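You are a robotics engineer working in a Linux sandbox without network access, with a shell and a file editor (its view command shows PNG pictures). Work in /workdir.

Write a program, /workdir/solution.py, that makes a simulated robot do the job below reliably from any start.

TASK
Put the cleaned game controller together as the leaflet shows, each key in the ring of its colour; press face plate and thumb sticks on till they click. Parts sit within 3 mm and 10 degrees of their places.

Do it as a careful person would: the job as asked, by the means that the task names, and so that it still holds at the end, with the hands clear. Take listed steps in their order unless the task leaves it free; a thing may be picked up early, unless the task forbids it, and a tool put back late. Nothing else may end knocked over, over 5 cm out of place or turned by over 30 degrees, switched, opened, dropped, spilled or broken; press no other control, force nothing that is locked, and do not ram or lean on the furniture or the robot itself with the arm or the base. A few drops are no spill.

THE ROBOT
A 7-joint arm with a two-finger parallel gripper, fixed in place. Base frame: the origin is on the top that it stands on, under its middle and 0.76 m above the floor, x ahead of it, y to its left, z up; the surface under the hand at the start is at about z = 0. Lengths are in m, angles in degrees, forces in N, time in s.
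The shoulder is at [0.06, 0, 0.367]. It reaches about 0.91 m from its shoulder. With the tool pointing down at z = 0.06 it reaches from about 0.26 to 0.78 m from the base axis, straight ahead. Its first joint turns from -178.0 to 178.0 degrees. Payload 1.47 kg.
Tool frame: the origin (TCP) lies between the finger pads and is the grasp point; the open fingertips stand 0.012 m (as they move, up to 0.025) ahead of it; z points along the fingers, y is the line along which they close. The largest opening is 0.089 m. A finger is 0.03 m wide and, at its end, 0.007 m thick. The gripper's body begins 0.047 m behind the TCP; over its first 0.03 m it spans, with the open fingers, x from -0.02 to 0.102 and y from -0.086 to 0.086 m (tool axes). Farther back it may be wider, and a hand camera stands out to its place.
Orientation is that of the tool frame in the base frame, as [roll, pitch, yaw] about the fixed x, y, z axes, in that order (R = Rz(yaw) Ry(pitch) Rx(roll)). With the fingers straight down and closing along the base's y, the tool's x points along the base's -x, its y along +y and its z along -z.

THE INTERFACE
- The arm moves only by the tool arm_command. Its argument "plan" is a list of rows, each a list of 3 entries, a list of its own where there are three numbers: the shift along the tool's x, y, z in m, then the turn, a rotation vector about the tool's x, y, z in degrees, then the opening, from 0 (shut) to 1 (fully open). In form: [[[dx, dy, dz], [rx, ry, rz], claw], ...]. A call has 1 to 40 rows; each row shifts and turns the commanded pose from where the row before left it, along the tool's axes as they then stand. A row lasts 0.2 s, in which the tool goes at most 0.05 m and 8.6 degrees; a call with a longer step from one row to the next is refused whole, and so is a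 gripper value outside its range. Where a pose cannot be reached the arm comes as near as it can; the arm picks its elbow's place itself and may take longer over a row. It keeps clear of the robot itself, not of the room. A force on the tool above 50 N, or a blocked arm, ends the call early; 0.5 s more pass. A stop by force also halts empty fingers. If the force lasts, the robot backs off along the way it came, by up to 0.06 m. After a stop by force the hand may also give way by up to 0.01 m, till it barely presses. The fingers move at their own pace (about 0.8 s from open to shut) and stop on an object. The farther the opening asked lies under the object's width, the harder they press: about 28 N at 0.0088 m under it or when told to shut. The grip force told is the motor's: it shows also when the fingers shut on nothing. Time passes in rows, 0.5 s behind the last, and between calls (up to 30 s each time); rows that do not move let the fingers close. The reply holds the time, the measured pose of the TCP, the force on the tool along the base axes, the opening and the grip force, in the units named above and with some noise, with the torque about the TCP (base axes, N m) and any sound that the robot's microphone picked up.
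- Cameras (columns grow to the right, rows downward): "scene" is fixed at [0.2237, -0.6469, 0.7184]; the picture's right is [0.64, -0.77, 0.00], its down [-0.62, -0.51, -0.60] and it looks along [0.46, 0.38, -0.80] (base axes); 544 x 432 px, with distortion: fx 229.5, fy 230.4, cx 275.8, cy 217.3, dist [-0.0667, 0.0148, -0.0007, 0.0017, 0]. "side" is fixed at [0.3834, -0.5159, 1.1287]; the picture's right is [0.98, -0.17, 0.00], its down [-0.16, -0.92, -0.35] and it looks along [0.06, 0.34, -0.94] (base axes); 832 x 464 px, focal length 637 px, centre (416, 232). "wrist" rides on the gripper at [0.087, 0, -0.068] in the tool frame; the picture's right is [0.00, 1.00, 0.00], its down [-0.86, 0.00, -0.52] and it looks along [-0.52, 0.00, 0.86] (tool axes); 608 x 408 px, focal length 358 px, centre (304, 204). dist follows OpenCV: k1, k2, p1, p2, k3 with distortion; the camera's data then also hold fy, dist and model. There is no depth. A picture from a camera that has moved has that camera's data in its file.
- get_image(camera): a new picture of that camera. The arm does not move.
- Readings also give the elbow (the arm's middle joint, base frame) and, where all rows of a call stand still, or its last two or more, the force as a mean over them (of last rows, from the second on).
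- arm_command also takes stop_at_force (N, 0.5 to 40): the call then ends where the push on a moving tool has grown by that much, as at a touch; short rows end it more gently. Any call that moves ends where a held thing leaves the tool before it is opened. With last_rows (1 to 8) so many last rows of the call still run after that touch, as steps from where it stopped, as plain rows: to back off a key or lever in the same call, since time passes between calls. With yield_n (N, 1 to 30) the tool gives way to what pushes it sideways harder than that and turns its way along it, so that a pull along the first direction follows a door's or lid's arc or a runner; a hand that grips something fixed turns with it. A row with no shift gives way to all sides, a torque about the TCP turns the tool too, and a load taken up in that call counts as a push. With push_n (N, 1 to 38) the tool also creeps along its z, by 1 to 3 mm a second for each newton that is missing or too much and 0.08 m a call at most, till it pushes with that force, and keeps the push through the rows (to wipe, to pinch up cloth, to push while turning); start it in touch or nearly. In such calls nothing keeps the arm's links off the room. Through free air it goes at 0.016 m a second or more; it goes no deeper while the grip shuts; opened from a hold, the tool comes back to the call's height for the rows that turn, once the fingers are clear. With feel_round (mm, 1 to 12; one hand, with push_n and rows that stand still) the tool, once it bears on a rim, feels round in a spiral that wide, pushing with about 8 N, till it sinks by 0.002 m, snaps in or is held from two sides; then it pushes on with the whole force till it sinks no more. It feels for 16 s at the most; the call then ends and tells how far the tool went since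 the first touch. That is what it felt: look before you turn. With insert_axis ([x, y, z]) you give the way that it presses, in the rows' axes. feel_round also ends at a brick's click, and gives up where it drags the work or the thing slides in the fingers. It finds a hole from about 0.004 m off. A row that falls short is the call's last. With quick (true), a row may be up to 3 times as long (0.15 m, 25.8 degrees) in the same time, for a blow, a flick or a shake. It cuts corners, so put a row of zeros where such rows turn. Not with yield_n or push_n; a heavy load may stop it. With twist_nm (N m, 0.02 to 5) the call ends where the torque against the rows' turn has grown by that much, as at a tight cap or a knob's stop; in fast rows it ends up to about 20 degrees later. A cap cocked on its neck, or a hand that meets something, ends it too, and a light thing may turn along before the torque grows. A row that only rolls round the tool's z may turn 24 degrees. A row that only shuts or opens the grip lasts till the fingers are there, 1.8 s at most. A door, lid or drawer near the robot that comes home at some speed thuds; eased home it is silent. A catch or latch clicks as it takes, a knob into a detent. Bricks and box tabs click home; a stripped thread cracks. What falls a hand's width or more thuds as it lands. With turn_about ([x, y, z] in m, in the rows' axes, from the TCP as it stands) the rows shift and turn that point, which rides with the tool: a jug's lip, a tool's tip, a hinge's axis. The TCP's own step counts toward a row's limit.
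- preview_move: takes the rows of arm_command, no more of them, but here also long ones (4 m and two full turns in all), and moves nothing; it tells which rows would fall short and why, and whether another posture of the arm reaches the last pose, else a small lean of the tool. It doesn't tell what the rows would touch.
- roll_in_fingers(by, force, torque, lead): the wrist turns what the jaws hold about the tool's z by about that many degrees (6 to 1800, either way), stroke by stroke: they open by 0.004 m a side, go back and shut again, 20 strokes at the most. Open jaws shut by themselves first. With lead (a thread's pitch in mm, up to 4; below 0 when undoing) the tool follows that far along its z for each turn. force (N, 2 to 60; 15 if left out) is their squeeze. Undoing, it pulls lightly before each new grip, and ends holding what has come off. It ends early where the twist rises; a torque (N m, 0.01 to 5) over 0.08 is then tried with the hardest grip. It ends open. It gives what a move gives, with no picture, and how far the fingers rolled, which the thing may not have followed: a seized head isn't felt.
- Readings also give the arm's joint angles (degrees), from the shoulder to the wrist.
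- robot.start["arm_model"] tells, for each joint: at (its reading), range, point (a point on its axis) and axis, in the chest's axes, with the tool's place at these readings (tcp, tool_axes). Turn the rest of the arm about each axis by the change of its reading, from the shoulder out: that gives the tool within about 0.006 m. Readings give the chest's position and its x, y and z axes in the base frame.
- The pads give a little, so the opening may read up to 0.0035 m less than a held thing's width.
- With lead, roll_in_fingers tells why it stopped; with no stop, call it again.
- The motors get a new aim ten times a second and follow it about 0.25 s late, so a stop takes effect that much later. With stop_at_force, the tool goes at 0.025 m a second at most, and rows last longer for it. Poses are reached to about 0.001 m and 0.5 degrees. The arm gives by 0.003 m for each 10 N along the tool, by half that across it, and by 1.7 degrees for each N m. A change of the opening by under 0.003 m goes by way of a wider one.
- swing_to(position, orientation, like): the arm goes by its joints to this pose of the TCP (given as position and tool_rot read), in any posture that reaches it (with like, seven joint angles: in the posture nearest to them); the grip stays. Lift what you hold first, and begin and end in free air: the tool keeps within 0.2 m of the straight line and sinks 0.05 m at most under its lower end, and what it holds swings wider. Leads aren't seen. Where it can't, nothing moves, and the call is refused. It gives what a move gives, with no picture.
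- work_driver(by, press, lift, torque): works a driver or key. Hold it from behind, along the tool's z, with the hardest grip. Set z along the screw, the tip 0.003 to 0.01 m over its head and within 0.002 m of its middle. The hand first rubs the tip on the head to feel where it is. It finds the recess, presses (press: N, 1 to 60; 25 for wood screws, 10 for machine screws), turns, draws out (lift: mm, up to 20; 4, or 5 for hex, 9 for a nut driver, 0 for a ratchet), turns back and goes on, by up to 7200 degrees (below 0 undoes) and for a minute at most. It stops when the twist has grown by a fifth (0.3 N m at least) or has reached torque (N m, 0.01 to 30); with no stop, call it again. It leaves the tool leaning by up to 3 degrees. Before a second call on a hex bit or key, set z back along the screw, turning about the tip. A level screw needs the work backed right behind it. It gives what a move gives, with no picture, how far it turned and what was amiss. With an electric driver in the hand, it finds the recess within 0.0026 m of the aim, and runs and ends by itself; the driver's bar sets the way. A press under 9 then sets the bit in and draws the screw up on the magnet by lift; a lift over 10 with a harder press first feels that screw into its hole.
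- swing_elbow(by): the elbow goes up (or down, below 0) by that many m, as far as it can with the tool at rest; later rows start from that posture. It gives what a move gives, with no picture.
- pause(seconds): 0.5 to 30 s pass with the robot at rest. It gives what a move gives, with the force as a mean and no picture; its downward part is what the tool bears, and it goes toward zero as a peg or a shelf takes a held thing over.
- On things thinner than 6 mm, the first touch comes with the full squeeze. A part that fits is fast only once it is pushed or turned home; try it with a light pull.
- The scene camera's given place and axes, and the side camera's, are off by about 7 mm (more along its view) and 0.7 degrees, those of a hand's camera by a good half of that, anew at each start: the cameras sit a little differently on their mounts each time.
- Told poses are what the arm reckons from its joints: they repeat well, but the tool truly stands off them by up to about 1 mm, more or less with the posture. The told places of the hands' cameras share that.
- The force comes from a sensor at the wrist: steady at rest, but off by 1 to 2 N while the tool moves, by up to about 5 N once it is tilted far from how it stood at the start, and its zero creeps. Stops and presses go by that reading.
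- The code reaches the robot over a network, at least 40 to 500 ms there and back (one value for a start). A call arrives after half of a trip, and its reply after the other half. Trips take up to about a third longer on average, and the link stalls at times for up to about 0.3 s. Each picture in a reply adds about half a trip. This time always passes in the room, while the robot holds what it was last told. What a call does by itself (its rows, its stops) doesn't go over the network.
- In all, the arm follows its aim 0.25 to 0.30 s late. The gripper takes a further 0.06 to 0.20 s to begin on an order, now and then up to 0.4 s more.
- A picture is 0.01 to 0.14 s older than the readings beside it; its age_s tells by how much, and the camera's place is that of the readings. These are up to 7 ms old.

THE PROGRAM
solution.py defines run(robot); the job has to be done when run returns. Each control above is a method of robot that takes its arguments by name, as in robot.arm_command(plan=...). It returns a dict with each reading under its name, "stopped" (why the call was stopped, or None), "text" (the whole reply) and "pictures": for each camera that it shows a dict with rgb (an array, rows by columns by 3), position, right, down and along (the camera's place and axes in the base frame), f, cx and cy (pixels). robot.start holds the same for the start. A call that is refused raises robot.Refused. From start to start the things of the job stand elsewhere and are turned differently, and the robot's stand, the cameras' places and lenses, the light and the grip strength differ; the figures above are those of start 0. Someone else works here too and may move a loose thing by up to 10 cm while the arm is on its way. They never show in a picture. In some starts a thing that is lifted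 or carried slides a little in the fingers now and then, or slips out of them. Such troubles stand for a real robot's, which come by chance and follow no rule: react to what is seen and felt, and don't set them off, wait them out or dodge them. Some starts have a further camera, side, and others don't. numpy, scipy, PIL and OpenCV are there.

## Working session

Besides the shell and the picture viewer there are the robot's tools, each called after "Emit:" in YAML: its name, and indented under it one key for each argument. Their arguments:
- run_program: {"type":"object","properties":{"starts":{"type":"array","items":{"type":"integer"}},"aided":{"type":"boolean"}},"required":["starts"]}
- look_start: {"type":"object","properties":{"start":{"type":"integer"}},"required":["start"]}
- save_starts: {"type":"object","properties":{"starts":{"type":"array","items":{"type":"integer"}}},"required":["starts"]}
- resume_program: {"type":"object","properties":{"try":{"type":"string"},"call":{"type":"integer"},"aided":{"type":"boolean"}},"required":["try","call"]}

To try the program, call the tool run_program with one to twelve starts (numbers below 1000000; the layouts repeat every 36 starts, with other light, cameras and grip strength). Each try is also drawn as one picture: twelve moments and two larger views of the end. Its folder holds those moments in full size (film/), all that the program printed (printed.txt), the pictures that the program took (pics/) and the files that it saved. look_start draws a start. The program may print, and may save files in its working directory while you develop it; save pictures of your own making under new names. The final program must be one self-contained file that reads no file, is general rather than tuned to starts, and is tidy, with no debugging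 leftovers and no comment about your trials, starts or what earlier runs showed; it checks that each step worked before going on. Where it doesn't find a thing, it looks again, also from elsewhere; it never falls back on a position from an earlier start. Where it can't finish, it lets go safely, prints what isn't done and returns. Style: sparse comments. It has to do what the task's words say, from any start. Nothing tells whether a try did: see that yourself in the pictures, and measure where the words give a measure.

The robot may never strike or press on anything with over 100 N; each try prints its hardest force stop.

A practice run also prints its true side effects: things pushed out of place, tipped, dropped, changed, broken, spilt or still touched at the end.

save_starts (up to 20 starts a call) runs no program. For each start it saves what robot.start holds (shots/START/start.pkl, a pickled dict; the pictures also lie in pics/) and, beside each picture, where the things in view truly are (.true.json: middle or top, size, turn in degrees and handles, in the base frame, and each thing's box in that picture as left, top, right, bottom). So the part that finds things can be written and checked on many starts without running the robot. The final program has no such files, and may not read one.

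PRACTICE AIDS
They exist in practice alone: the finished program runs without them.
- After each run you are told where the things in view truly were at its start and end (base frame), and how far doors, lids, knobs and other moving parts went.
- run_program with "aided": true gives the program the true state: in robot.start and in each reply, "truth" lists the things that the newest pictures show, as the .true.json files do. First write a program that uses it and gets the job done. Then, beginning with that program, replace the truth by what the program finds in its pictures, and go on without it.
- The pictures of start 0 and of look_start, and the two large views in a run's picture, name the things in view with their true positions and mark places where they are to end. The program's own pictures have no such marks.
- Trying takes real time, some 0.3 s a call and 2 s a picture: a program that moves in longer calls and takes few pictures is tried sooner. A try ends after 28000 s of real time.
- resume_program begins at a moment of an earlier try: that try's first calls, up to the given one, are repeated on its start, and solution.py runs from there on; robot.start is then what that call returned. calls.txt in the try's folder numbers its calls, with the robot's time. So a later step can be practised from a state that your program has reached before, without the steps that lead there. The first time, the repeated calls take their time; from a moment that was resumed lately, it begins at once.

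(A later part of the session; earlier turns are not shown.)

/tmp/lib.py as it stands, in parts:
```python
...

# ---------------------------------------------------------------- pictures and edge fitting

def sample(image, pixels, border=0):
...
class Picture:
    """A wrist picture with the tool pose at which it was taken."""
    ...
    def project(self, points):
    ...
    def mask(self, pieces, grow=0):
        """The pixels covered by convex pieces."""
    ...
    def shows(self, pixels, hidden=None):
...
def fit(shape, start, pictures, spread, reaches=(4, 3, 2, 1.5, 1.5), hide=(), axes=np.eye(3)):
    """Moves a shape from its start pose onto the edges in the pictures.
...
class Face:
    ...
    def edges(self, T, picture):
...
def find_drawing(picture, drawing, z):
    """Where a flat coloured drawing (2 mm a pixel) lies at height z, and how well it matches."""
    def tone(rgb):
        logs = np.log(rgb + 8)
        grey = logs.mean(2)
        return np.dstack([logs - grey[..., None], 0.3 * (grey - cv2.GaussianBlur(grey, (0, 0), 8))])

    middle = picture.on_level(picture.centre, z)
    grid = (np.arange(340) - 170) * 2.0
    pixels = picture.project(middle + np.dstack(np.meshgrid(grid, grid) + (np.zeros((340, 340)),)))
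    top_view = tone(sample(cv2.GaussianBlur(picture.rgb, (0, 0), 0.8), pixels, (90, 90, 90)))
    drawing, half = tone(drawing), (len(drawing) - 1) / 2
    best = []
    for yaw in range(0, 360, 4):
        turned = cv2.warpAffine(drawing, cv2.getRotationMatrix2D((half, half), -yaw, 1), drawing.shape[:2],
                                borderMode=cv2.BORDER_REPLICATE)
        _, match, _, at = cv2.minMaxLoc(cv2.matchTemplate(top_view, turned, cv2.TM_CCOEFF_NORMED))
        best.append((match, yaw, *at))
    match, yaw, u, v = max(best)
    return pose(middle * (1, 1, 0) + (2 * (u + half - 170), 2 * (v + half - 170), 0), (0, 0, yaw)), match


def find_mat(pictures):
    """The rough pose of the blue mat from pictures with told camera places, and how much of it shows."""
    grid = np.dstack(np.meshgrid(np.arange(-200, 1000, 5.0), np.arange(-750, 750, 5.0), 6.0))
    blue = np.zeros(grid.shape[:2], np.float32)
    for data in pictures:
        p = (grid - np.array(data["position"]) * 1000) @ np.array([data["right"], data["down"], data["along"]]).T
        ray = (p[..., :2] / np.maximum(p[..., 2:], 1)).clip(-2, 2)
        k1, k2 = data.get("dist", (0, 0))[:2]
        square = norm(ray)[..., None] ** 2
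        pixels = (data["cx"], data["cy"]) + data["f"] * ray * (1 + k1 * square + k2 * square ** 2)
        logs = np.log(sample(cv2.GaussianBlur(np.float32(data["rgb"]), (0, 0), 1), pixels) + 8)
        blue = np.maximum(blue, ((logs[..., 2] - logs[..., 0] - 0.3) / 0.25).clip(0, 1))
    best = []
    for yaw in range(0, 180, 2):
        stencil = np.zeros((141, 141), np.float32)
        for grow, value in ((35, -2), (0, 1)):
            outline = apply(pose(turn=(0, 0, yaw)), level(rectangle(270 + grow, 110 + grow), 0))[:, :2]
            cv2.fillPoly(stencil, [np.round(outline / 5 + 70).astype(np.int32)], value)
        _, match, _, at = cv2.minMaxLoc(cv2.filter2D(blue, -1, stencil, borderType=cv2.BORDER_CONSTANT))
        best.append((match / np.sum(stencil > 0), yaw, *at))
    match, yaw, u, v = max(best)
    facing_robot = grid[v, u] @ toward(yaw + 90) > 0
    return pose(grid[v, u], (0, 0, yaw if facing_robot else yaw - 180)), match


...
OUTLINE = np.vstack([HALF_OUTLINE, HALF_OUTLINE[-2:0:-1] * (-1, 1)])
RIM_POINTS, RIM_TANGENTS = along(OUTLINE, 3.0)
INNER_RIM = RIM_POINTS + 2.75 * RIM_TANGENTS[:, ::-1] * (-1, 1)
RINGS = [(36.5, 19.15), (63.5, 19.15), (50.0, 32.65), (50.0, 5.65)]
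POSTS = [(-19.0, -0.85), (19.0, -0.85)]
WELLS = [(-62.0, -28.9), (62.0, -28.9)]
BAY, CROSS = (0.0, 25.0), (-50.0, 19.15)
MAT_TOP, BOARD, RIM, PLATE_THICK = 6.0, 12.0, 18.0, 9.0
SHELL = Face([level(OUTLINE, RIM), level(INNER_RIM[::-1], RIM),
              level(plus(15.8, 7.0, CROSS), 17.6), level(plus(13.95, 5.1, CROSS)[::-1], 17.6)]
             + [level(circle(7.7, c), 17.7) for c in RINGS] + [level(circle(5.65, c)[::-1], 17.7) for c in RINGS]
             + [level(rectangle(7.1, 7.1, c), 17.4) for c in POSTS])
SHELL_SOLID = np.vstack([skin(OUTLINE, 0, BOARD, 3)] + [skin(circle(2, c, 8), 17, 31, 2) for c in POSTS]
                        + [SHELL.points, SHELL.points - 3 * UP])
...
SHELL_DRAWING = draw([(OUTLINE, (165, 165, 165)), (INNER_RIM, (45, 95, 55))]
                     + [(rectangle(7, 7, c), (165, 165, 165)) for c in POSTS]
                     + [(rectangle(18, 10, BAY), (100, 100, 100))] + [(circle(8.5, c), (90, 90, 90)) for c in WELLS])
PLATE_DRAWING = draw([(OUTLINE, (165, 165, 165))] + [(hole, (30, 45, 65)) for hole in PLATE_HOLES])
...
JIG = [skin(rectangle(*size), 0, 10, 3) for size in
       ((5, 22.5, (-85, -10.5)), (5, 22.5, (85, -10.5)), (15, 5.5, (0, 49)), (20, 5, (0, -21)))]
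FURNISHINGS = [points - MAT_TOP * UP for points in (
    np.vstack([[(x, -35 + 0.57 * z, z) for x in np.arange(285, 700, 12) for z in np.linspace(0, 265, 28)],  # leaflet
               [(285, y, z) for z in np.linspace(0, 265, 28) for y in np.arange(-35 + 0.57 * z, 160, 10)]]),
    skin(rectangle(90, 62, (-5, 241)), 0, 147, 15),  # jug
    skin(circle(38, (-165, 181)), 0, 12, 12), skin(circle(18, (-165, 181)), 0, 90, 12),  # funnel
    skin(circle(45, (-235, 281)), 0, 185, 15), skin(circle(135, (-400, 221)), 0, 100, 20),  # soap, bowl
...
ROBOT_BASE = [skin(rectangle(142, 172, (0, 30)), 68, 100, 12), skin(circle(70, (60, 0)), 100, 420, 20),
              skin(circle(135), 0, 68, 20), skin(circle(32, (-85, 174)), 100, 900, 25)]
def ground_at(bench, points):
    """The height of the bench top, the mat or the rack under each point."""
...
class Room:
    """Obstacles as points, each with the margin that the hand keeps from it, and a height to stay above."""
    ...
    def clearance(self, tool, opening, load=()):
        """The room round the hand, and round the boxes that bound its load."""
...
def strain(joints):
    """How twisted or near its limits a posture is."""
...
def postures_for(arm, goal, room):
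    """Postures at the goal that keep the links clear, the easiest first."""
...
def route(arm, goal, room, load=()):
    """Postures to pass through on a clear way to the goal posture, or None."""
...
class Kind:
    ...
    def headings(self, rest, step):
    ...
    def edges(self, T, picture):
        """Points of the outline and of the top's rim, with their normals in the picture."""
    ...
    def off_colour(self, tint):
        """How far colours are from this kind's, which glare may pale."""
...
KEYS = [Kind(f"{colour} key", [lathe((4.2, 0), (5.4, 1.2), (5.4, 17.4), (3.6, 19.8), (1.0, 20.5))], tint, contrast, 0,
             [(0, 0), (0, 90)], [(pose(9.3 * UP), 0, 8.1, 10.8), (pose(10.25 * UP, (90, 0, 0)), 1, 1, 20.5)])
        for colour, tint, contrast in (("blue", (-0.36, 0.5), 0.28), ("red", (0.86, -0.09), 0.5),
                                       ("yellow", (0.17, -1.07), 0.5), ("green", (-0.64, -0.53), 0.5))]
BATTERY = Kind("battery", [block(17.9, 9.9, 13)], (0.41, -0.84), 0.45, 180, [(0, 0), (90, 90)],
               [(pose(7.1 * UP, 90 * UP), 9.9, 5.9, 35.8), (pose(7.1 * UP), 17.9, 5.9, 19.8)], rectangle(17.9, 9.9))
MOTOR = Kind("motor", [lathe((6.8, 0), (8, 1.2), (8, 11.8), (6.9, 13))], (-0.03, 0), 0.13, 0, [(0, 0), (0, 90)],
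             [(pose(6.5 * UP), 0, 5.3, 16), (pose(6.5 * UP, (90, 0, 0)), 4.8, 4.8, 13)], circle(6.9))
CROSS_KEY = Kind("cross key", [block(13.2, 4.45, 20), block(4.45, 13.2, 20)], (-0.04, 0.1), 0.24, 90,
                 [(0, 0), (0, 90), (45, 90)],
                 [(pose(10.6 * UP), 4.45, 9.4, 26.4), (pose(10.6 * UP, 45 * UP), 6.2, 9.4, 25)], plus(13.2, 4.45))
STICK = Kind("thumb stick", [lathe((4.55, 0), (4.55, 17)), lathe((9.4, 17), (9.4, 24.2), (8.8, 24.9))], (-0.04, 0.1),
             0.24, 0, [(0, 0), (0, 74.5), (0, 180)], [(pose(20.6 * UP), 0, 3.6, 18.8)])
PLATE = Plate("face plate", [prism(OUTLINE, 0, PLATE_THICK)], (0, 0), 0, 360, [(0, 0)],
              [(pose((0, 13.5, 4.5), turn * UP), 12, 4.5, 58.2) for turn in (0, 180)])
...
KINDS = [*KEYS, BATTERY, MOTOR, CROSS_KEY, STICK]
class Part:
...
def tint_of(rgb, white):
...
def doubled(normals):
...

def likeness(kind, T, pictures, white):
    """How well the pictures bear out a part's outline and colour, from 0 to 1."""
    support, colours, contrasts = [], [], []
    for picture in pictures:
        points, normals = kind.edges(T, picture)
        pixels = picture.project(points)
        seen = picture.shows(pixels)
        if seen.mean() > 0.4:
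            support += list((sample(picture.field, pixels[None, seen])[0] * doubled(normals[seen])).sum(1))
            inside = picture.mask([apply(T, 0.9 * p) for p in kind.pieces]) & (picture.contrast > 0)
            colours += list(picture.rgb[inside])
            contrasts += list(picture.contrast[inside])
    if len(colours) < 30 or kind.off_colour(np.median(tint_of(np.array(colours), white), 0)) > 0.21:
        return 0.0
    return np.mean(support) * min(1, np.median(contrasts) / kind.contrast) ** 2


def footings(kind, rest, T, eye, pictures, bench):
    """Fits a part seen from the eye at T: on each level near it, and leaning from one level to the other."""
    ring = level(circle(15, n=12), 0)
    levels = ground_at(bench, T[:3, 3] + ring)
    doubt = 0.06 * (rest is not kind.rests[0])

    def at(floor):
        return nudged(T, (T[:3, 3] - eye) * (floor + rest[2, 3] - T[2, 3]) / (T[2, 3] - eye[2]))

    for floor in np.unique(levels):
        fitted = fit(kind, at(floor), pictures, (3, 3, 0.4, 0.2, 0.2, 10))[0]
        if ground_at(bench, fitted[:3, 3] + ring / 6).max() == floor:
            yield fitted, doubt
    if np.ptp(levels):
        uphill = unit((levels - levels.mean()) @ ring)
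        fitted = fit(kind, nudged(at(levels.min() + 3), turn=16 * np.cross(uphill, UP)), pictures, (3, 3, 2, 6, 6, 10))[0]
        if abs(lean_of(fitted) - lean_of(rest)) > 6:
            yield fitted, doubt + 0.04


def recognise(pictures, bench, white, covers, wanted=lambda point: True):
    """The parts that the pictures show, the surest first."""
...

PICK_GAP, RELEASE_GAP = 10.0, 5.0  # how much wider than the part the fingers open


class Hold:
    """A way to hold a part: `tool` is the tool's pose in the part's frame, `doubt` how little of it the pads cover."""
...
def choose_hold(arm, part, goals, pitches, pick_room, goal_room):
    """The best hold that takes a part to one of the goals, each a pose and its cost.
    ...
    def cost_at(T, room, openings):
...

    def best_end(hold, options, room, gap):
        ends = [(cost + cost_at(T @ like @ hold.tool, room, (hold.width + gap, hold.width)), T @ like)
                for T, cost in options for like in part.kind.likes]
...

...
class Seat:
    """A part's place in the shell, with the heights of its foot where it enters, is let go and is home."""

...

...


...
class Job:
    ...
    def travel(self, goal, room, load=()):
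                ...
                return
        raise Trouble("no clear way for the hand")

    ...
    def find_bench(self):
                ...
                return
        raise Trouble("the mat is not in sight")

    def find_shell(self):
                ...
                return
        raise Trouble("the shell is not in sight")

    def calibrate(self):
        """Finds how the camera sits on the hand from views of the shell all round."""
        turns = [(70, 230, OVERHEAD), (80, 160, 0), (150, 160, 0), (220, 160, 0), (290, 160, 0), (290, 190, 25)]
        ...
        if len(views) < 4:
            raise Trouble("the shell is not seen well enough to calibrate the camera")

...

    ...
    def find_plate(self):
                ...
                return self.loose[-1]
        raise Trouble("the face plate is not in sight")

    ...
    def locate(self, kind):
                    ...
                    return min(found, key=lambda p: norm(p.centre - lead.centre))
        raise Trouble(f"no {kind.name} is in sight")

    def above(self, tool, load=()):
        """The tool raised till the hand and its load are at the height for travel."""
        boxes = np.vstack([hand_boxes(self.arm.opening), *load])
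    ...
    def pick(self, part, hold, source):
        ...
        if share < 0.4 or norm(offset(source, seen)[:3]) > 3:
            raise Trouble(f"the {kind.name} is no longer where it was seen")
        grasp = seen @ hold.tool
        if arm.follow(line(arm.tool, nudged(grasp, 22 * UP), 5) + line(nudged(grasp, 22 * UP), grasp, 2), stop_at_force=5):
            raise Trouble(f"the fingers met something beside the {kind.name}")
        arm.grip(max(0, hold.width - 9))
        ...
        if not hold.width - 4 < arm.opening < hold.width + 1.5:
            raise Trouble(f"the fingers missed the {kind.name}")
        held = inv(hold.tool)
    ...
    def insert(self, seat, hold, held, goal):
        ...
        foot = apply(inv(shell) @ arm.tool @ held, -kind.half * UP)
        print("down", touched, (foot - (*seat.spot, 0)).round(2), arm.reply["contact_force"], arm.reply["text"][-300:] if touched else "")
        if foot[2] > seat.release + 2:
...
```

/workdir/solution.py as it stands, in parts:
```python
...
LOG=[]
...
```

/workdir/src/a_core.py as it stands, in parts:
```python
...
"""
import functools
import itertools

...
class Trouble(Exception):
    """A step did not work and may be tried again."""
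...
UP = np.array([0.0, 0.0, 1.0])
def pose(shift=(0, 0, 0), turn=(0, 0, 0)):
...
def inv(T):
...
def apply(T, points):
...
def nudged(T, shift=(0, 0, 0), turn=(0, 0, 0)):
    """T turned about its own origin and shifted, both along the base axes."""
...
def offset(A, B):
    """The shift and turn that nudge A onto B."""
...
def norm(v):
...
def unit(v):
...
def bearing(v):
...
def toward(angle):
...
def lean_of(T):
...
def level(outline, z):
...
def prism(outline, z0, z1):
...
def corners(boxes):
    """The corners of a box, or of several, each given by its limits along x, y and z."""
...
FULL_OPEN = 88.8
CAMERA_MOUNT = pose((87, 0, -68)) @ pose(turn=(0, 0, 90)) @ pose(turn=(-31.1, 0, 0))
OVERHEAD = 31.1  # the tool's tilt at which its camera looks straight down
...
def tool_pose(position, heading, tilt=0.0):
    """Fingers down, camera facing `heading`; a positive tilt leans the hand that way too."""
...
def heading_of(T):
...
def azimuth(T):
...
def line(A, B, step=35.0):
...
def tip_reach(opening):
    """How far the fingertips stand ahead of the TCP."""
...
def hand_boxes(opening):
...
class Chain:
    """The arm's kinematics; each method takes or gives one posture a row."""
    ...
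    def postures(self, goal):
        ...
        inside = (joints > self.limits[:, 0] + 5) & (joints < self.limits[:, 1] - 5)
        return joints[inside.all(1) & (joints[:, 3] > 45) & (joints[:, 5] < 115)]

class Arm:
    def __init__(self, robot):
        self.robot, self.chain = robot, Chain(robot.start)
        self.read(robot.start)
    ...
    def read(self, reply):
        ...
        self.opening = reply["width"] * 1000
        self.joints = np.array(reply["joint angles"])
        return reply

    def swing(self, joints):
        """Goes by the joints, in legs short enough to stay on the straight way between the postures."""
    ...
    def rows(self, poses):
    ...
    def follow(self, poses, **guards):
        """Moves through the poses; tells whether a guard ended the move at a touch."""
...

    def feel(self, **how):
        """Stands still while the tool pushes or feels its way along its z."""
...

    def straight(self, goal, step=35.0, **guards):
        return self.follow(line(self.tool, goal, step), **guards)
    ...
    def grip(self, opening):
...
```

```bash
cd /workdir; python - <<'E'
p='src/a_core.py'; s=open(p).read()
s=s.replace("import functools\n","import copy\nimport functools\n")
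old=s[s.index('    def feel(self'):s.index('    def straight(self')]
new='''    def push(self, force, poses):
        """Moves through the poses while it pushes down with the force."""
        down = (-self.tool[2, :3]).tolist()
        stopped = self.read(self.robot.arm_command(plan=self.rows(poses), push_n=force, insert_axis=down))["stopped"]
        if stopped and "left the tool" in stopped:
            raise Trouble(stopped)

'''
s=s.replace(old,new)
s=s.replace('''        self.joints = np.array(reply["joint angles"])
''','''        self.joints = np.array(reply["joint angles"])
        self.clicks += any(sound in str(reply.get("heard")) for sound in ("snap", "click"))
''').replace("self.robot, self.chain = robot, Chain(robot.start)","self.robot, self.chain, self.clicks = robot, Chain(robot.start), 0")
s=s.replace('''        return joints[inside.all(1) & (joints[:, 3] > 45) & (joints[:, 5] < 115)]''','''        folded = (np.abs(joints[:, 2]) > 55) & (joints[:, 3] > 160)
        return joints[inside.all(1) & ~folded & (joints[:, 3] > 45) & (joints[:, 5] < 115)]''')
open(p,'w').write(s)

p='src/b_vision.py'; s=open(p).read()
s=s.replace('''    """Where a flat coloured drawing (2 mm a pixel) lies at height z, and how well it matches."""''','''    """The likeliest poses of a flat coloured drawing (2 mm a pixel) that lies at height z."""''')
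old=s[s.index("    best = []\n    for yaw in range(0, 360, 4):"):s.index("def find_mat(")]
new='''    peaks = []
    for yaw in range(0, 360, 4):
        turned = cv2.warpAffine(drawing, cv2.getRotationMatrix2D((half, half), -yaw, 1), drawing.shape[:2],
                                borderMode=cv2.BORDER_REPLICATE)
        _, match, _, at = cv2.minMaxLoc(cv2.matchTemplate(top_view, turned, cv2.TM_CCOEFF_NORMED))
        peaks.append((match, yaw, *at))
    return [pose(middle + (2 * (u + half - 170), 2 * (v + half - 170), 0), (0, 0, yaw))
            for _, yaw, u, v in sorted(peaks, reverse=True)[:12]]


def best_fit(shape, starts, *how):
    """The best of the fits from several starts; a good one ends the search."""
    best = starts[0], 0.0
    for start in starts:
        best = max(best, fit(shape, start, *how), key=lambda found: found[1])
        if best[1] > 0.8:
            break
    return best


'''
s=s.replace(old,new); open(p,'w').write(s)

p='src/d_parts.py'; s=open(p).read()
s=s.replace("[(0, 0), (0, 74.5), (0, 180)]","[(0, 0), (0, 74.5), (0, 90), (0, 180)]")
old=s[s.index('def likeness('):s.index('def footings(')]
new='''def support(kind, T, pictures):
    """How well the pictures' edges bear out a part's outline, up to 1."""
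    votes = []
    for picture in pictures:
        points, normals = kind.edges(T, picture)
        pixels = picture.project(points)
        seen = picture.shows(pixels)
        if seen.mean() > 0.4:
            votes += list((sample(picture.field, pixels[None, seen])[0] * doubled(normals[seen])).sum(1))
    return np.mean(votes or [0])


def likeness(kind, T, pictures, white):
    """How well the pictures bear out a part's outline and colour, up to 1."""
    insides = [picture.mask([apply(T, 0.9 * p) for p in kind.pieces]) & (picture.contrast > 0) for picture in pictures]
    colours = np.vstack([picture.rgb[inside] for picture, inside in zip(pictures, insides)])
    if len(colours) < 30 or kind.off_colour(np.median(tint_of(colours, white), 0)) > 0.21:
        return 0.0
    contrast = np.median(np.concatenate([picture.contrast[inside] for picture, inside in zip(pictures, insides)]))
    return support(kind, T, pictures) * min(1, contrast / kind.contrast) ** 2


'''
s=s.replace(old,new); open(p,'w').write(s)

p='src/e_holds.py'; s=open(p).read()
old=s[s.index('    def best_end('):]
new='''    def best_end(hold, options, room, gap, limit):
        best = limit, None
        for (T, cost), like in itertools.product(options, part.kind.likes):
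            if cost < best[0]:
                cost += cost_at(T @ like @ hold.tool, room, (hold.width + gap, hold.width))
                best = (cost, T @ like) if cost < best[0] else best
        return best

    holds = [Hold(*way) for way in itertools.product(part.kind.grips, pitches, ASIDES, np.arange(-3.0, 13))]
    least, plan = 1000.0, None
    for hold in sorted(holds, key=lambda hold: hold.doubt):
        cost, source = best_end(hold, [(part.pose, hold.doubt)], pick_room, PICK_GAP, least)
        extra, goal = best_end(hold, goals, goal_room, RELEASE_GAP, least - cost)
        if source is not None and goal is not None:
            least, plan = cost + extra, (hold, source, goal)
    return plan
'''
s=s.replace(old,new).replace("how much wider than the part the fingers open\n","how much wider than the part the fingers open\nASIDES = (0, 2, -2, 6, -6, 10.5, -10.5)  # where along the pads it may sit\n")
open(p,'w').write(s)
E
cat > src/f_job.py <<'E'


# ---------------------------------------------------------------- the job

SAFE_HEIGHT = 39.0  # over the posts and any loose part
SURVEY = [(190, 40), (240, -170), (20, -170), (-140, 10)]
WIDER_SURVEY = [(140, 0), (340, -150), (120, -240), (-90, -130), (-230, 40), (0, 120), (420, -230)]
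STAGES = [(0, -68), (130, 0), (60, -82), (-60, -82), (0, 85), (170, 0), (80, -160), (180, -160)]
PLATE_STAGE = (-182, 0)
AIMS = [(0, 0), (0, 0), (1.3, 0), (-1.3, 0), (0, 1.2), (0, -1.2)]
SLIDES = sorted(itertools.product((0, -1.5, 1.5), repeat=3), key=norm)


class Seat:
    """A part's place in the shell, with the heights of its foot where it enters, is let go and is home."""

    def __init__(self, kind, spot, entry, release, home, hidden_to):
        self.kind, self.spot, self.entry, self.release, self.home = kind, spot, entry, release, home
        self.clicks = kind in (PLATE, STICK)
        self.showing = copy.copy(kind)
        self.showing.pieces = [np.maximum(p, (-np.inf, -np.inf, hidden_to - home - kind.half)) for p in kind.pieces]

    def at(self, foot):
        return pose((*self.spot, foot + self.kind.half))


SEATS = [Seat(BATTERY, BAY, BOARD, 8.0, 4.2, BOARD), *(Seat(MOTOR, well, BOARD, 12.0, 4.3, BOARD) for well in WELLS),
         Seat(CROSS_KEY, CROSS, 17.6, BOARD, BOARD, 17.6),
         *(Seat(key, ring, 17.7, BOARD, BOARD, 17.7) for key, ring in zip(KEYS, RINGS)),
         Seat(PLATE, (0, 0), 32.5, RIM, RIM, RIM),
         *(Seat(STICK, post, 31.0, 17.4, 17.4, RIM + PLATE_THICK) for post in POSTS)]


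class Load:
    """The part in the fingers, with its pose in the tool's frame."""

    def __init__(self, kind, width, held):
        self.kind, self.width, self.held = kind, width, held
        points = apply(held, kind.points)
        self.boxes = [np.c_[points.min(0), points.max(0)].ravel()]


class Job:
    def __init__(self, robot):
        self.robot, self.arm = robot, Arm(robot)
        self.mount = CAMERA_MOUNT
        self.bench = self.shell = self.white = self.load = None
        self.loose, self.filled = [], []

    # ------------------------------------------------------------ getting about

    def seated(self):
        return [Part(seat.kind, self.shell @ seat.at(seat.home), 1.0) for seat in self.filled]

    def room(self, without=None, floor=0.0):
        things = [(apply(self.shell, SHELL_SOLID), 0.3)]
        things += [(apply(p.pose, p.kind.solid), 0.7) for p in self.seated()]
        things += [(apply(p.pose, p.kind.solid), 1.5) for p in self.loose if p is not without]
        return Room(self.bench, things, floor)

    def load_boxes(self):
        return self.load.boxes if self.load else []

    def above(self, tool):
        """The tool raised till the hand and its load are at the height for travel."""
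        boxes = np.vstack([hand_boxes(self.arm.opening), *self.load_boxes()])
        return nudged(tool, max(0, SAFE_HEIGHT + 10 - apply(tool, corners(boxes))[:, 2].min()) * UP)

    def rise(self):
        low, high = nudged(self.arm.tool, 14 * UP), self.above(self.arm.tool)
        self.arm.follow(line(self.arm.tool, low, 4) + line(low, high, 12) * int(high[2, 3] > low[2, 3]))

    def travel(self, goal):
        room = self.room(floor=SAFE_HEIGHT)
        for posture in postures_for(self.arm, goal, room)[:9:3]:
            path = route(self.arm, posture, room, self.load_boxes())
            try:
                for joints in path or ():
                    self.arm.swing(joints)
            except self.robot.Refused:
                continue
            if path:
                return
        raise Trouble("no clear way for the hand")

    def easiest(self, options, room):
        """Of the (cost, pose) options, cheapest first, the pose that is best once the posture counts too."""
        least, best = np.inf, None
        for cost, T in options:
            if cost >= least:
                break
            for joints in postures_for(self.arm, T, room)[:1]:
                cost += max(0, strain(joints) - 10) + 0.05 * abs(joints[6] - self.arm.joints[6])
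                least, best = (cost, T) if cost < least else (least, best)
        if best is None:
            raise Trouble("no free pose for the hand")
        return best

    # ------------------------------------------------------------ looking

    def picture(self):
        data = self.robot.get_image(camera="wrist")["pictures"]["wrist"]
        return Picture(data, self.arm.tool, self.arm.opening, self.mount)

    def look(self, target, distance, heading=None, tilt=OVERHEAD, unlike=()):
        """Takes a picture of the target from the free pose nearest to the wished one, and unlike other pictures."""
        room = self.room(floor=SAFE_HEIGHT)
        wish = heading_of(self.arm.tool) if heading is None else heading

        def options():
            ways = itertools.product(range(-180, 180, 20), (0, 15, 30, 45, -15), (0, 40))
            for cost, turn, lean, extra in sorted((abs(t) * (0.2 if heading is None else 2) + 2 * abs(l) + e, t, l, e)
                                                  for t, l, e in ways if tilt - l > -25):
                T = tool_pose((0, 0, 0), wish + turn, tilt - lean)
                T = nudged(T, target - apply(T @ self.mount, (0, 0, distance + extra)))
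                eye = (T @ self.mount)[:3, 3]
                if (all(norm(unit(eye - target) - unit(p.eye - target)) > 0.4 for p in unlike)
                        and room.large.query(np.linspace(eye, target, 12)[:-2])[0].min() > 14
                        and min(room.clearance(T, FULL_OPEN), room.clearance(T, 15) + 5) > 10):
                    yield cost, T

        self.travel(self.easiest(options(), room))
        if self.arm.asked < FULL_OPEN:
            self.arm.grip(FULL_OPEN)
        return self.picture()

    def find_bench(self):
        pictures = list(self.robot.start["pictures"].values())
        for last_joint in (None, 0, 120, -120):
            if last_joint is not None:
                self.arm.swing(np.r_[self.arm.joints[:6], last_joint])
                pictures += self.robot.get_image(camera="wrist")["pictures"].values()
            mat, match = find_mat(pictures)
            if match > 0.2:
                self.bench = self.shell = mat @ pose((0, -6, 0))
                return
        raise Trouble("the mat is not in sight")

    def find_shell(self):
        for spot in ((0, 0), (60, -60), (-80, -20), (150, 0)):
            picture = self.look(apply(self.bench, (*spot, 0)), 280, tilt=20)
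            guesses = [nudged(T, -RIM * UP) for T in find_drawing(picture, SHELL_DRAWING, MAT_TOP + RIM)]
            shell, share = best_fit(SHELL, guesses, [picture], (9, 9, 6, 0.5, 0.5, 4))
            if share > 0.5:
                self.shell = pose(shell[:3, 3] * (1, 1, 0) + MAT_TOP * UP, (0, 0, bearing(shell[:3, 0])))
                return
        raise Trouble("the shell is not in sight")

    def calibrate(self):
        """Finds how the camera sits on the hand from views of the shell all round."""
        turns = [(70, 230, OVERHEAD), (80, 160, 0), (150, 160, 0), (220, 160, 0), (290, 160, 0), (290, 190, 25)]
        views, whites = [], []
        for turn, distance, tilt in turns if self.arm.joints[6] > 0 else turns[::-1]:
            picture = self.look(apply(self.shell, RIM * UP), distance, azimuth(self.shell) + turn, tilt)
            guesses = [nudged(T, -RIM * UP) for T in find_drawing(picture, SHELL_DRAWING, MAT_TOP + RIM)]
            seen, share = best_fit(SHELL, guesses, [picture], (20, 20, 20, 5, 5, 5), (8, 6, 4, 3, 2, 1.5, 1.5))
            if share > 0.6:
                views.append((picture.tool, inv(seen) @ picture.camera))
                rim = picture.project(apply(seen, level((RIM_POINTS + INNER_RIM) / 2, RIM)))
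                whites.append(np.median(sample(picture.rgb, rim[None, picture.shows(rim)])[0], 0))
        if len(views) < 4:
            raise Trouble("the shell is not seen well enough to calibrate the camera")

        def unpack(x):
            return CAMERA_MOUNT @ pose(x[:3], x[3:6]), nudged(self.shell, x[6:9], (0, 0, x[9]))

        def misfit(x):
            mount, shell = unpack(x)
            errors = [offset(tool @ mount, shell @ camera) / np.repeat([0.3, 0.1], 3) for tool, camera in views]
            return np.concatenate(errors + [x[:3] / 5, x[3:6], [x[8] / 0.7]])

        self.mount, self.shell = unpack(least_squares(misfit, np.zeros(10), loss="soft_l1").x)
        self.bench, self.white = self.shell, np.median(whites, 0)

    def follow_shell(self, picture):
        """Notes how the shell has slid in its jig; once the plate is on, that is what shows."""
        closed = any(seat.kind is PLATE for seat in self.filled)
        face, lift = (PLATE, pose((RIM + PLATE.half) * UP)) if closed else (SHELL, np.eye(4))
        hide = [q for p in self.seated() if p.kind is STICK or not closed for q in p.pieces]
        if self.load:
            hide += [apply(picture.tool @ self.load.held, p) for p in self.load.kind.pieces]
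        level_shell = nudged(self.shell, (self.bench[2, 3] - self.shell[2, 3]) * UP)
        starts = [level_shell @ lift @ pose((x, y, 0), (0, 0, turn)) for x, y, turn in SLIDES]
        T, share = best_fit(face, starts, [picture], (2, 2, 0.4, 0.001, 0.001, 2), (4, 3, 2, 1.5, 1.5), hide)
        note("shell", offset(self.bench, T @ inv(lift))[[0, 1, 2, 5]], share)
        if share > 0.65:
            self.shell = T @ inv(lift)
        return share > 0.65

    def find_plate(self):
        self.loose = [p for p in self.loose if p.kind is not PLATE]
        for spot in (PLATE_STAGE, (-220, 70), (-170, -100), (-290, 0), (-100, 100), (0, -130)):
            picture = self.look(apply(self.bench, (*spot, 0)), 240, tilt=25)
            guesses = [nudged(T, -PLATE.half * UP) for T in find_drawing(picture, PLATE_DRAWING, MAT_TOP + PLATE_THICK)]
            T, share = best_fit(PLATE, guesses, [picture], (9, 9, 0.5, 0.3, 0.3, 4), (6, 4, 3, 2, 1.5, 1.5))
            note("plate", offset(self.bench, T), share)
            if share > 0.55:
                self.loose.append(Part(PLATE, T, share))
                return self.loose[-1]
        raise Trouble("the face plate is not in sight")

    def covers(self):
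        plates = [p for p in self.loose if p.kind is PLATE]
        return ([apply(self.bench, q) for q in FURNISHINGS + JIG] + [apply(self.shell, prism(OUTLINE, 0, RIM))]
                + ROBOT_BASE + [q for p in self.seated() + plates for q in p.pieces])

    def survey(self, spot):
        picture = self.look(apply(self.bench, (*spot, 0)), 300)
        for part in recognise([picture], self.bench, self.white, self.covers()):
            twins = [p for p in self.loose if norm(p.centre - part.centre) < 12 and p.kind is not PLATE]
            if all(not p.sure and p.share < part.share for p in twins):
                self.loose = [p for p in self.loose if p not in twins] + [part]

    def inspect(self, point):
        """Looks closely from two sides, notes what lies round the point and gives the parts that are sure."""
        pictures = [self.look(point, 150, tilt=25)]
        pictures.append(self.look(point, 140, tilt=-5, unlike=pictures))
        found = recognise(pictures, self.bench, self.white, self.covers(), lambda p: norm((p - point)[:2]) < 65)
        for part in found:
            part.sure = part.share > 0.36
        self.loose = [p for p in self.loose if p.kind is PLATE or norm((p.centre - point)[:2]) > 45
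                      and all(norm(p.centre - q.centre) > 12 for q in found)] + found
        return [p for p in found if p.sure]

    def locate(self, kind):
        if kind is PLATE:
            return self.find_plate()
        here = apply(inv(self.bench), self.arm.tool[:3, 3])[:2]
        for spot in [None] + sorted(SURVEY, key=lambda spot: norm(spot - here)) + WIDER_SURVEY:
            if spot:
                self.survey(spot)
            for lead in sorted((p for p in self.loose if p.kind is kind), key=lambda p: -p.share):
                found = [p for p in self.inspect(lead.centre) if p.kind is kind]
                if found:
                    return min(found, key=lambda p: norm(p.centre - lead.centre))
        raise Trouble(f"no {kind.name} is in sight")

    def sits(self, seat):
        """Looks whether the seat's part is home."""
        picture = self.look(apply(self.shell, (*seat.spot, RIM)), 170 if seat.kind is PLATE else 150, tilt=0)
        self.follow_shell(picture)
        home = self.shell @ seat.at(seat.home)
        seen, share = fit(seat.showing, home, [picture], (1, 1, 0.1, 0.1, 0.1, 2), (3, 2, 1.5, 1.5))
        error = offset(home, seen)
        note("sits", seat.kind.name, error[[0, 1, 5]], share, support(seat.showing, seen, [picture]))
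        return norm(error[:3]) < 1.6 and abs(error[5]) < 7 and support(seat.showing, seen, [picture]) > 0.3

    # ------------------------------------------------------------ handling

    def pick(self, part, hold, source):
        arm, kind = self.arm, part.kind
        arm.grip(hold.width + PICK_GAP)
        self.travel(self.above(source @ hold.tool))
        self.loose.remove(part)
        picture = self.picture()
        seen, share = fit(kind, source, [picture], (2, 2, 0.05, 0.05, 0.05, 3 if kind.period else 0.05))
        note("hover", offset(source, seen)[[0, 1, 5]], share, support(kind, seen, [picture]))
        if support(kind, seen, [picture]) < 0.2 or norm(offset(source, seen)[:3]) > 3:
            raise Trouble(f"the {kind.name} is no longer where it was seen")
        self.loose.append(part)
        grasp = seen @ hold.tool
        near = nudged(grasp, 22 * UP)
        if arm.follow(line(arm.tool, near, 5) + line(near, nudged(grasp, -0.5 * UP), 2), stop_at_force=5):
            if arm.tool[2, 3] > grasp[2, 3] + 1:
                raise Trouble(f"the fingers met something beside the {kind.name}")
        elif arm.tool[2, 3] > grasp[2, 3] + 0.6:
            arm.straight(grasp, 0.5, stop_at_force=4)
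        arm.grip(max(0, hold.width - 9))
        note("gripped", arm.opening, offset(grasp, arm.tool)[:3])
        if not -3.5 < arm.opening - hold.width < 1.5:
            raise Trouble(f"the fingers missed the {kind.name}")
        held = inv(hold.tool)
        self.load = Load(kind, hold.width, nudged(held, offset(held, inv(arm.tool) @ seen)[:3] * (1, 0, 1)))
        self.loose.remove(part)
        self.rise()

    def let_go(self):
        self.arm.grip(max(self.arm.opening, self.load.width if self.load else 0) + RELEASE_GAP)
        self.load = None
        self.rise()

    def stage(self, kind, without=None):
        """A free place to set a part down."""
        taken = cKDTree(np.vstack([(0, 0, 0)] + [apply(p.pose, p.kind.solid) for p in self.loose if p is not without]))
        spots = apply(self.bench, level(np.array([PLATE_STAGE] if kind is PLATE else STAGES), 0))
        spot = spots[np.minimum(taken.query(spots)[0], 45).argmax()]
        return pose((*spot[:2], ground_at(self.bench, spot)), (0, 0, bearing(self.bench[:3, 0])))

    def set_down(self, goal):
        tool = goal @ inv(self.load.held)
        self.travel(self.above(tool))
        near = nudged(tool, 10 * UP)
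        self.arm.follow(line(self.arm.tool, near, 4) + line(near, nudged(tool, -6 * UP), 1), stop_at_force=4)
        self.loose.append(Part(self.load.kind, goal, 1.0))
        self.let_go()

    def restage(self, part):
        """Moves a part to a free place, and stands it up or as near to that as the hand can."""
        kind, stage = part.kind, self.stage(part.kind, part)
        goals = [(stage @ pose(turn=turn * UP) @ rest, lean_of(rest) + 0.01 * turn) for rest in kind.rests
                 for turn in (kind.headings(rest, 45) if kind is not PLATE else [0])]
        plan = choose_hold(self.arm, part, goals, range(-180, 180, 10), self.room(part), self.room(part))
        if not plan:
            return False
        note("restage", kind.name, lean_of(part.pose), lean_of(plan[2]), inv(plan[0].tool)[:3, 3], plan[0].doubt)
        self.pick(part, *plan[:2])
        self.set_down(plan[2])
        return True

    def insert(self, seat, local):
        """Lowers the load into its seat; where it lands on the edge, circles a little, then looks and aims anew."""
        arm, load = self.arm, self.load
        planned = load.held

        def foot():
            return apply(inv(self.shell) @ arm.tool @ load.held, -load.kind.half * UP)[2]

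        self.travel(self.above(self.shell @ local @ inv(load.held)))
        for aim in AIMS:
            picture = self.picture()
            self.follow_shell(picture)
            seen, share = fit(load.kind, arm.tool @ load.held, [picture], (0.7, 0.1, 0.4, 0.1, 2, 0.1),
                              (6, 4, 3, 2, 1.5, 1.5), (), arm.tool[:3, :3])
            slid = offset(planned, inv(arm.tool) @ seen)
            note("in hand", slid[[0, 2, 4]], share)
            if share < 0.4 or norm(slid[:3]) > 2 or norm(slid[3:]) > 6:
                raise Trouble(f"the {load.kind.name} has slid in the fingers")
            load.held = inv(arm.tool) @ seen
            tool = self.shell @ local @ inv(load.held) @ pose((*aim, 0))
            arm.straight(nudged(tool, (seat.entry + 4 - seat.release) * UP), 5, stop_at_force=5)
            arm.straight(nudged(tool, -3 * UP), 1, stop_at_force=4)
            inside = max(seat.entry - 3.5, seat.release + 0.5) if seat.kind is not PLATE else seat.entry - 8
            note("down", offset(tool, arm.tool)[:2] @ tool[:2, :2], foot(), inside)
            for radius in (0.7, 1.2):
                if foot() > inside:
                    middle = nudged(tool, (arm.tool[2, 3] - tool[2, 3]) * UP)
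                    arm.push(4, [nudged(middle, radius * toward(a)) for a in range(0, 361, 45)] + [middle] * 3)
                    note("circled", offset(tool, arm.tool)[:2] @ tool[:2, :2], foot())
            if foot() <= inside:
                return
            self.rise()
        raise Trouble(f"the {load.kind.name} does not go into its place")

    def press_home(self, forces):
        """Pushes down ever harder till something clicks."""
        clicks = self.arm.clicks
        for force in forces:
            self.arm.push(force, [self.arm.tool] * 10)
            note("push", force, self.arm.tool[2, 3], self.arm.reply.get("heard"), self.arm.reply["contact_force"])
            if self.arm.clicks > clicks:
                break

    def press(self, seat, forces):
        """Presses on the seat's part with shut fingers."""
        spot = (0, 25) if seat.kind is PLATE else seat.spot
        top = apply(self.shell, (*spot, seat.home + 2 * seat.kind.half))
        room = self.room()
        poses = [tool_pose(top, heading) @ pose((aside, 0, -tip_reach(0) - 2))
                 for heading in range(0, 360, 15) for aside in (0, 8, -8)]
        gaps = [min(room.clearance(T, 0), 3) for T in poses]
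        tool = self.easiest(sorted(((-20 * gap + norm((T[:3, 3] - top)[:2]), T) for gap, T in zip(gaps, poses) if gap > 0),
                                   key=lambda option: option[0]), room)
        self.arm.grip(0)
        self.travel(self.above(nudged(tool, 12 * UP)))
        self.arm.straight(nudged(tool, -5 * UP), 1.5, stop_at_force=4)
        self.press_home(forces)
        self.rise()

    def recover(self):
        """Gets the hand up and empty."""
        if self.load and self.arm.opening > self.load.width - 4:
            self.rise()
            stage = self.stage(self.load.kind)
            stage = nudged(stage, turn=(bearing((self.arm.tool @ self.load.held)[:3, 0]) - bearing(stage[:3, 0])) * UP)
            self.set_down(stage @ self.load.kind.rests[0])
        else:
            self.load = None
            self.let_go()

    def fill(self, seat):
        kind = seat.kind
        part = self.locate(kind)
        note("found", kind.name, apply(inv(self.bench), part.centre), lean_of(part.pose), part.share)
        goals = [(self.shell @ seat.at(seat.release), 0)]
        plan = lean_of(part.pose) < 3 and choose_hold(self.arm, part, goals, (0, 8, -8, 16, -16), self.room(part), self.room())
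        if not plan:
            neighbours = [p for p in self.loose if p is not part and norm(p.centre - part.centre) < kind.radius + 45]
            if not self.restage(part) and not any(self.restage(p) for p in neighbours):
                raise Trouble(f"the fingers cannot get at the {kind.name}")
            return
        hold, source, goal = plan
        note("hold", inv(hold.tool)[:3, 3], lean_of(hold.tool) - 180, hold.width, hold.doubt)
        local, clicks = inv(self.shell) @ goal, self.arm.clicks
        self.pick(part, hold, source)
        self.insert(seat, local)
        if seat.clicks and self.arm.clicks == clicks:
            self.press_home((7, 11))
        self.let_go()
        self.filled.append(seat)
        if seat.clicks and self.arm.clicks == clicks:
            self.press(seat, (12, 18, 25))
        if not self.sits(seat):
            self.press(seat, (8,))
            self.sits(seat)


def run(robot):
    job = Job(robot)
    job.find_bench()
    job.find_shell()
    job.calibrate()
    job.find_plate()
    for spot in SURVEY[::-1]:
        job.survey(spot)
    for seat in SEATS:
        for _ in range(6):
            try:
                job.fill(seat)
            except Trouble as trouble:
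                note("TROUBLE", trouble)
                job.recover()
            if seat in job.filled:
                break
        else:
            print("Not done:", seat.kind.name)
            return
E
cat > dev/dbg.py <<'E'


# ================= development harness
import pickle,time,traceback
_J=[]; LOG=[]
def note(*a):
    f=lambda x: np.array2string(np.asarray(x,float),precision=1,suppress_small=True,floatmode='fixed').replace('  ',' ') if isinstance(x,(np.ndarray,list)) else '%.2f'%x if isinstance(x,float) else str(x)
    line_=' '.join(map(f,a)); open('notes.txt','a').write('%4.0f p%d %s\n'%(_J[0].arm.reply['time'],len(LOG)-1,line_))
    if a[0]=='TROUBLE': print(line_[:110])
_run,_init,_pic,_fill=run,Job.__init__,Job.picture,Job.fill
def _i(self,robot): _init(self,robot); _J.append(self)
def _state(j):
    ks=KINDS+[PLATE]
    return dict(mount=j.mount,shell=j.shell,bench=j.bench,white=j.white,filled=[SEATS.index(s) for s in j.filled],loose=[(ks.index(p.kind),p.pose,p.share,p.sure) for p in j.loose],
      load=j.load and (ks.index(j.load.kind),j.load.width,j.load.held),time=j.arm.reply['time'],asked=j.arm.asked)
def _restore(j,s):
    ks=KINDS+[PLATE]; j.mount,j.shell,j.bench,j.white=s['mount'],s['shell'],s['bench'],s['white']; j.filled=[SEATS[i] for i in s['filled']]; j.loose=[]
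    for k,T,sh,sure in s['loose']: j.loose.append(Part(ks[k],T,sh)); j.loose[-1].sure=sure
    j.load=s['load'] and Load(ks[s['load'][0]],*s['load'][1:])
def _p(self):
    rep=self.robot.get_image(camera='wrist'); data=rep['pictures']['wrist']
    LOG.append(dict(png=cv2.imencode('.png',np.uint8(data['rgb']))[1],data={k:v for k,v in data.items() if k!='rgb'},tool=self.arm.tool,opening=self.arm.opening,joints=self.arm.joints,state=_state(self),truth=rep.get('truth')))
    return Picture(data,self.arm.tool,self.arm.opening,self.mount)
Job.__init__,Job.picture=_i,_p
def run(robot):
    t=time.process_time()
    try: _run(robot)
    except Exception: print(traceback.format_exc()[-900:])
    finally:
        j=_J[0]; print('filled',len(j.filled),'clicks',j.arm.clicks,'cpu',round(time.process_time()-t))
        pickle.dump(LOG,open('log.pkl','wb'))
E
cat > build.sh <<'E'
cd /workdir; cat src/[a-z]_*.py dev/dbg.py $1 > solution.py; cp solution.py /tmp/lib.py; python -m pyflakes solution.py 2>/dev/null | head
E
sh build.sh; python -c "import solution"
```

```text
(no output)
```

Emit:
run_program:
  starts: [0]

```text
start 0: the program ran to its end; ended at 547 s after 281 calls; force stops 0; side effects: none; picture: runs/019_start0/film.png
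truly, at the start (base frame, m): rumble motor middle [0.274, -0.212, 0.007], turned -74.0 degrees; rumble motor middle [0.434, -0.219, 0.013], turned -41.0 degrees; orange battery middle [0.52, -0.173, 0.013], turned 45.0 degrees; yellow push key middle [0.442, -0.338, 0.01], turned 103.0 degrees; red push key middle [0.491, -0.209, 0.016], turned -60.0 degrees; green push key middle [0.413, -0.319, 0.01], turned -33.0 degrees; blue push key middle [0.423, -0.168, 0.016], turned -45.0 degrees; cross key middle [0.474, -0.256, 0.016], turned 115.0 degrees; face plate middle [0.22, 0.117, 0.011], turned -45.0 degrees; thumb stick middle [0.571, -0.125, 0.018], turned 170.0 degrees; thumb stick middle [0.498, -0.144, 0.018], turned 75.0 degrees; controller shell middle [0.349, -0.011, 0.022], turned -45.0 degrees; blue work mat middle [0.354, -0.007, 0.008], turned -45.0 degrees; kitchen scale tare button middle [0.675, -0.11, 0.019], slid to -0.0 (shut 0.0, open 0.002); measuring jug middle [0.516, 0.163, 0.073], turned -35.0 degrees; kitchen scale middle [0.697, -0.01, 0.009], turned -45.0 degrees
truly, at the end (base frame, m): 
truly, parts that move: kitchen scale tare button slides from 0 (shut) to 2 (open) mm: -0 at the start, -0 to -0 on the way, -0 at the end; right bench drawer slides from 0 (shut) to 310 (open) mm: 0 at the start, 0 to 0 on the way, 0 at the end; left bench drawer slides from 0 (shut) to 310 (open) mm: 0 at the start, 0 to 0 on the way, 0 at the end
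filled 11 clicks 3 cpu 129
```

```bash
cd /workdir; cat runs/019_start0/notes.txt | cut -c1-150
```

```text
  31 p7 plate [-128.2 128.9  5.1  0.1  -0.1  -0.0] 0.99
  72 p13 found battery [235.4  6.3  6.3] 0.09 0.90
  72 p13 hold [ 6.2 0.0 26.0] -16.00 35.80 8.03
  79 p14 hover [-0.6 0.3 0.0] 0.84 0.81
  84 p14 gripped 35.90 [ 0.5 0.2 -1.1]
  91 p15 shell [ 0.1 0.6 -0.1 -0.1] 0.91
  91 p15 in hand [-0.5 -0.3 -2.6] 0.76
  96 p15 down [-0.4 0.2] 7.41 8.50
 102 p16 shell [ 0.2 0.0 0.0 -0.1] 0.93
 102 p16 sits battery [ 0.2 -0.1 -0.3] 0.76 0.70
 106 p18 found motor [207.0 -86.8  6.9] 0.03 0.64
 106 p18 hold [-0.0 0.0 26.3] 0.00 16 25.88
 122 p19 hover [ 0.2 -0.0 0.0] 0.79 0.60
 128 p19 gripped 15.90 [ 0.2 -0.1 -0.8]
 136 p20 shell [ 0.0 0.2 -0.0 -0.1] 0.92
 136 p20 in hand [0.2 0.0 0.7] 0.86
 140 p20 down [-0.2 -0.3] 11.01 12.50
 151 p21 shell [ 0.2 -0.0 -0.2 -0.0] 0.90
 151 p21 sits motor [ 0.0 -0.5 0.2] 0.83 0.61
 158 p23 found motor [ 88.0 -195.3  0.2] 0.01 0.56
 158 p23 hold [-0.0 0.0 26.3] 0.00 16 25.88
 172 p24 hover [ 0.5 -0.0 0.0] 0.83 0.61
 177 p24 gripped 15.90 [ 0.0 -0.9 -0.4]
 181 p25 shell [ 0.2 0.3 0.1 -0.3] 0.92
 181 p25 in hand [ 0.1 -0.2 0.6] 0.94
 184 p25 down [-0.2 -0.3] 10.92 12.50
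 190 p26 shell [ 0.3 0.1 0.1 -0.1] 0.94
 190 p26 sits motor [-0.3 -0.5 -0.2] 0.59 0.56
 194 p28 found cross key [260.9 -84.3  9.2] 0.02 0.64
 194 p28 hold [ 0.0 0.0 22.7] 0.00 25 4.39
 207 p29 hover [-0.0 -1.4 -0.3] 0.71 0.71
 212 p29 gripped 25.50 [-0.3 0.3 -0.7]
 216 p30 shell [ 0.0 0.4 0.2 -0.1] 0.99
 216 p30 in hand [ 0.4 -0.3 1.6] 0.89
 221 p30 down [-0.2 0.2] 11.25 14.10
 227 p31 shell [ 0.1 0.2 0.3 -0.1] 0.95
 227 p31 sits cross key [ 0.1 0.9 -0.4] 0.68 0.52
 230 p33 found blue key [163.7 -59.0 10.1] 0.01 0.70
 230 p33 hold [-0.0 0.0 22.2] 0.00 10.80 7.41
 244 p34 hover [0.1 1.4 0.0] 0.71 0.72
 250 p34 gripped 10.70 [ 0.3 -0.2 -1.5]
 257 p35 shell [ 0.3 0.2 -0.1 -0.2] 0.82
 257 p35 in hand [ 0.1 -0.2 3.4] 0.89
 262 p35 down [0.4 0.5] 12.27 14.20
 268 p36 shell [ 0.1 0.1 -0.0 -0.1] 0.90
 268 p36 sits blue key [ 0.4 0.3 -0.1] 0.57 0.52
 275 p38 found red key [240.3 -38.9 10.4] 0.03 0.83
 275 p38 hold [-0.0 0.0 23.2] 0.00 10.80 8.47
 290 p39 hover [ 0.1 0.6 -0.0] 0.64 0.77
 295 p39 gripped 10.70 [ 0.1 0.1 -0.4]
 304 p40 shell [0.0 0.1 0.0 0.0] 0.92
 304 p40 in hand [-0.5 -0.3 2.4] 0.97
 308 p40 down [ 0.0 -0.2] 12.30 14.20
 314 p41 shell [ 0.1 0.6 -0.2 0.1] 0.92
 314 p41 sits red key [ 0.3 0.1 -0.0] 0.46 0.51
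 319 p43 found yellow key [ 296.8 -164.7  4.0] 0.02 0.85
 319 p43 hold [-10.5  0.0 23.2] 0.00 10.80 10.04
 340 p44 hover [-0.7 -0.5 0.0] 0.94 0.79
 345 p44 gripped 10.70 [-0.3 0.1 -1.0]
 350 p45 shell [0.1 0.5 0.3 0.1] 0.92
 350 p45 in hand [-0.1 -0.1 1.0] 0.75
 355 p45 down [-0.2 0.0] 11.52 14.20
 361 p46 shell [-0.1 0.3 0.0 0.1] 0.93
 361 p46 sits yellow key [-0.5 -0.4 0.0] 0.65 0.50
 366 p48 found green key [ 263.0 -172.3  3.9] 0.04 0.81
 366 p48 hold [-10.5  0.0 23.2] 0.00 10.80 10.04
 384 p49 hover [-0.1 -0.8 0.0] 0.82 0.80
 390 p49 gripped 10.70 [ 0.1 0.9 -0.2]
 396 p50 shell [-0.1 0.4 0.3 0.0] 0.90
 396 p50 in hand [-0.3 -0.4 2.8] 1.00
 400 p50 down [-0.1 -0.2] 16.24 14.20
 403 p50 circled [-0.5 -0.3] 11.87
 409 p51 shell [0.2 0.5 0.1 0.4] 0.92
 409 p51 sits green key [0.4 0.2 0.0] 0.75 0.58
 410 p52 plate [-128.5 129.5  5.1  0.1  -0.1  -0.1] 0.98
 410 p52 found face plate [-182.5  0.6  5.1] 0.16 0.98
 410 p52 hold [ 0.0 13.5 20.3] -8.00 58.20 5.65
 426 p53 hover [ 0.2 -0.9 -0.0] 0.94 0.84
 431 p53 gripped 58.80 [ 0.3 -0.4 -0.7]
 439 p54 shell [0.4 0.6 0.2 0.4] 0.87
 439 p54 in hand [-0.3 0.3 0.1] 0.90
 446 p54 down [-0.3 -0.2] 18.53 24.50
 451 p55 shell [0.4 1.3 0.7 0.4] 0.94
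 451 p55 sits face plate [ 0.0 -0.0 -0.0] 0.94 0.82
 465 p57 found thumb stick [236.3 76.5 12.8] 0.02 0.73
 465 p57 hold [ 2.2 0.0 28.1] -16.00 18.80 9.15
 475 p58 hover [-0.5 -0.4 -0.0] 0.82 0.74
 480 p58 gripped 18.90 [ 0.8 -0.3 -0.5]
 487 p59 shell [0.6 1.5 0.4 0.3] 0.82
 487 p59 in hand [-0.1 0.3 1.3] 0.86
 492 p59 down [0.3 0.4] 23.08 27.50
 495 p59 push 7 66.80 None [-2.0 -0.6 6.8]
 497 p59 push 11 63.80 snap [-3.2 -0.4 12.5]
 504 p60 shell [0.2 1.0 0.7 0.5] 0.88
 504 p60 sits thumb stick [ 0.4 0.1 -0.0] 0.86 0.73
 511 p62 found thumb stick [199.0 11.3 12.2] 0.02 0.74
 511 p62 hold [ 2.0 0.0 27.4] 0.00 18.80 8.63
 522 p63 hover [ 0.1 -0.2 0.0] 1.00 0.86
 527 p63 gripped 18.90 [-0.2 0.0 -1.2]
 531 p64 shell [0.3 0.9 0.7 0.6] 0.90
 531 p64 in hand [-0.9 -0.2 0.5] 0.57
 536 p64 down [-0.2 0.6] 22.25 27.50
 538 p64 push 7 66.10 None [-2.8 0.2 8.3]
 541 p64 push 11 61.60 snap [-3.0 0.3 9.1]
 547 p65 shell [0.4 0.8 0.5 0.6] 0.88
 547 p65 sits thumb stick [ 0.1 -0.4 0.1] 0.80 0.63
```

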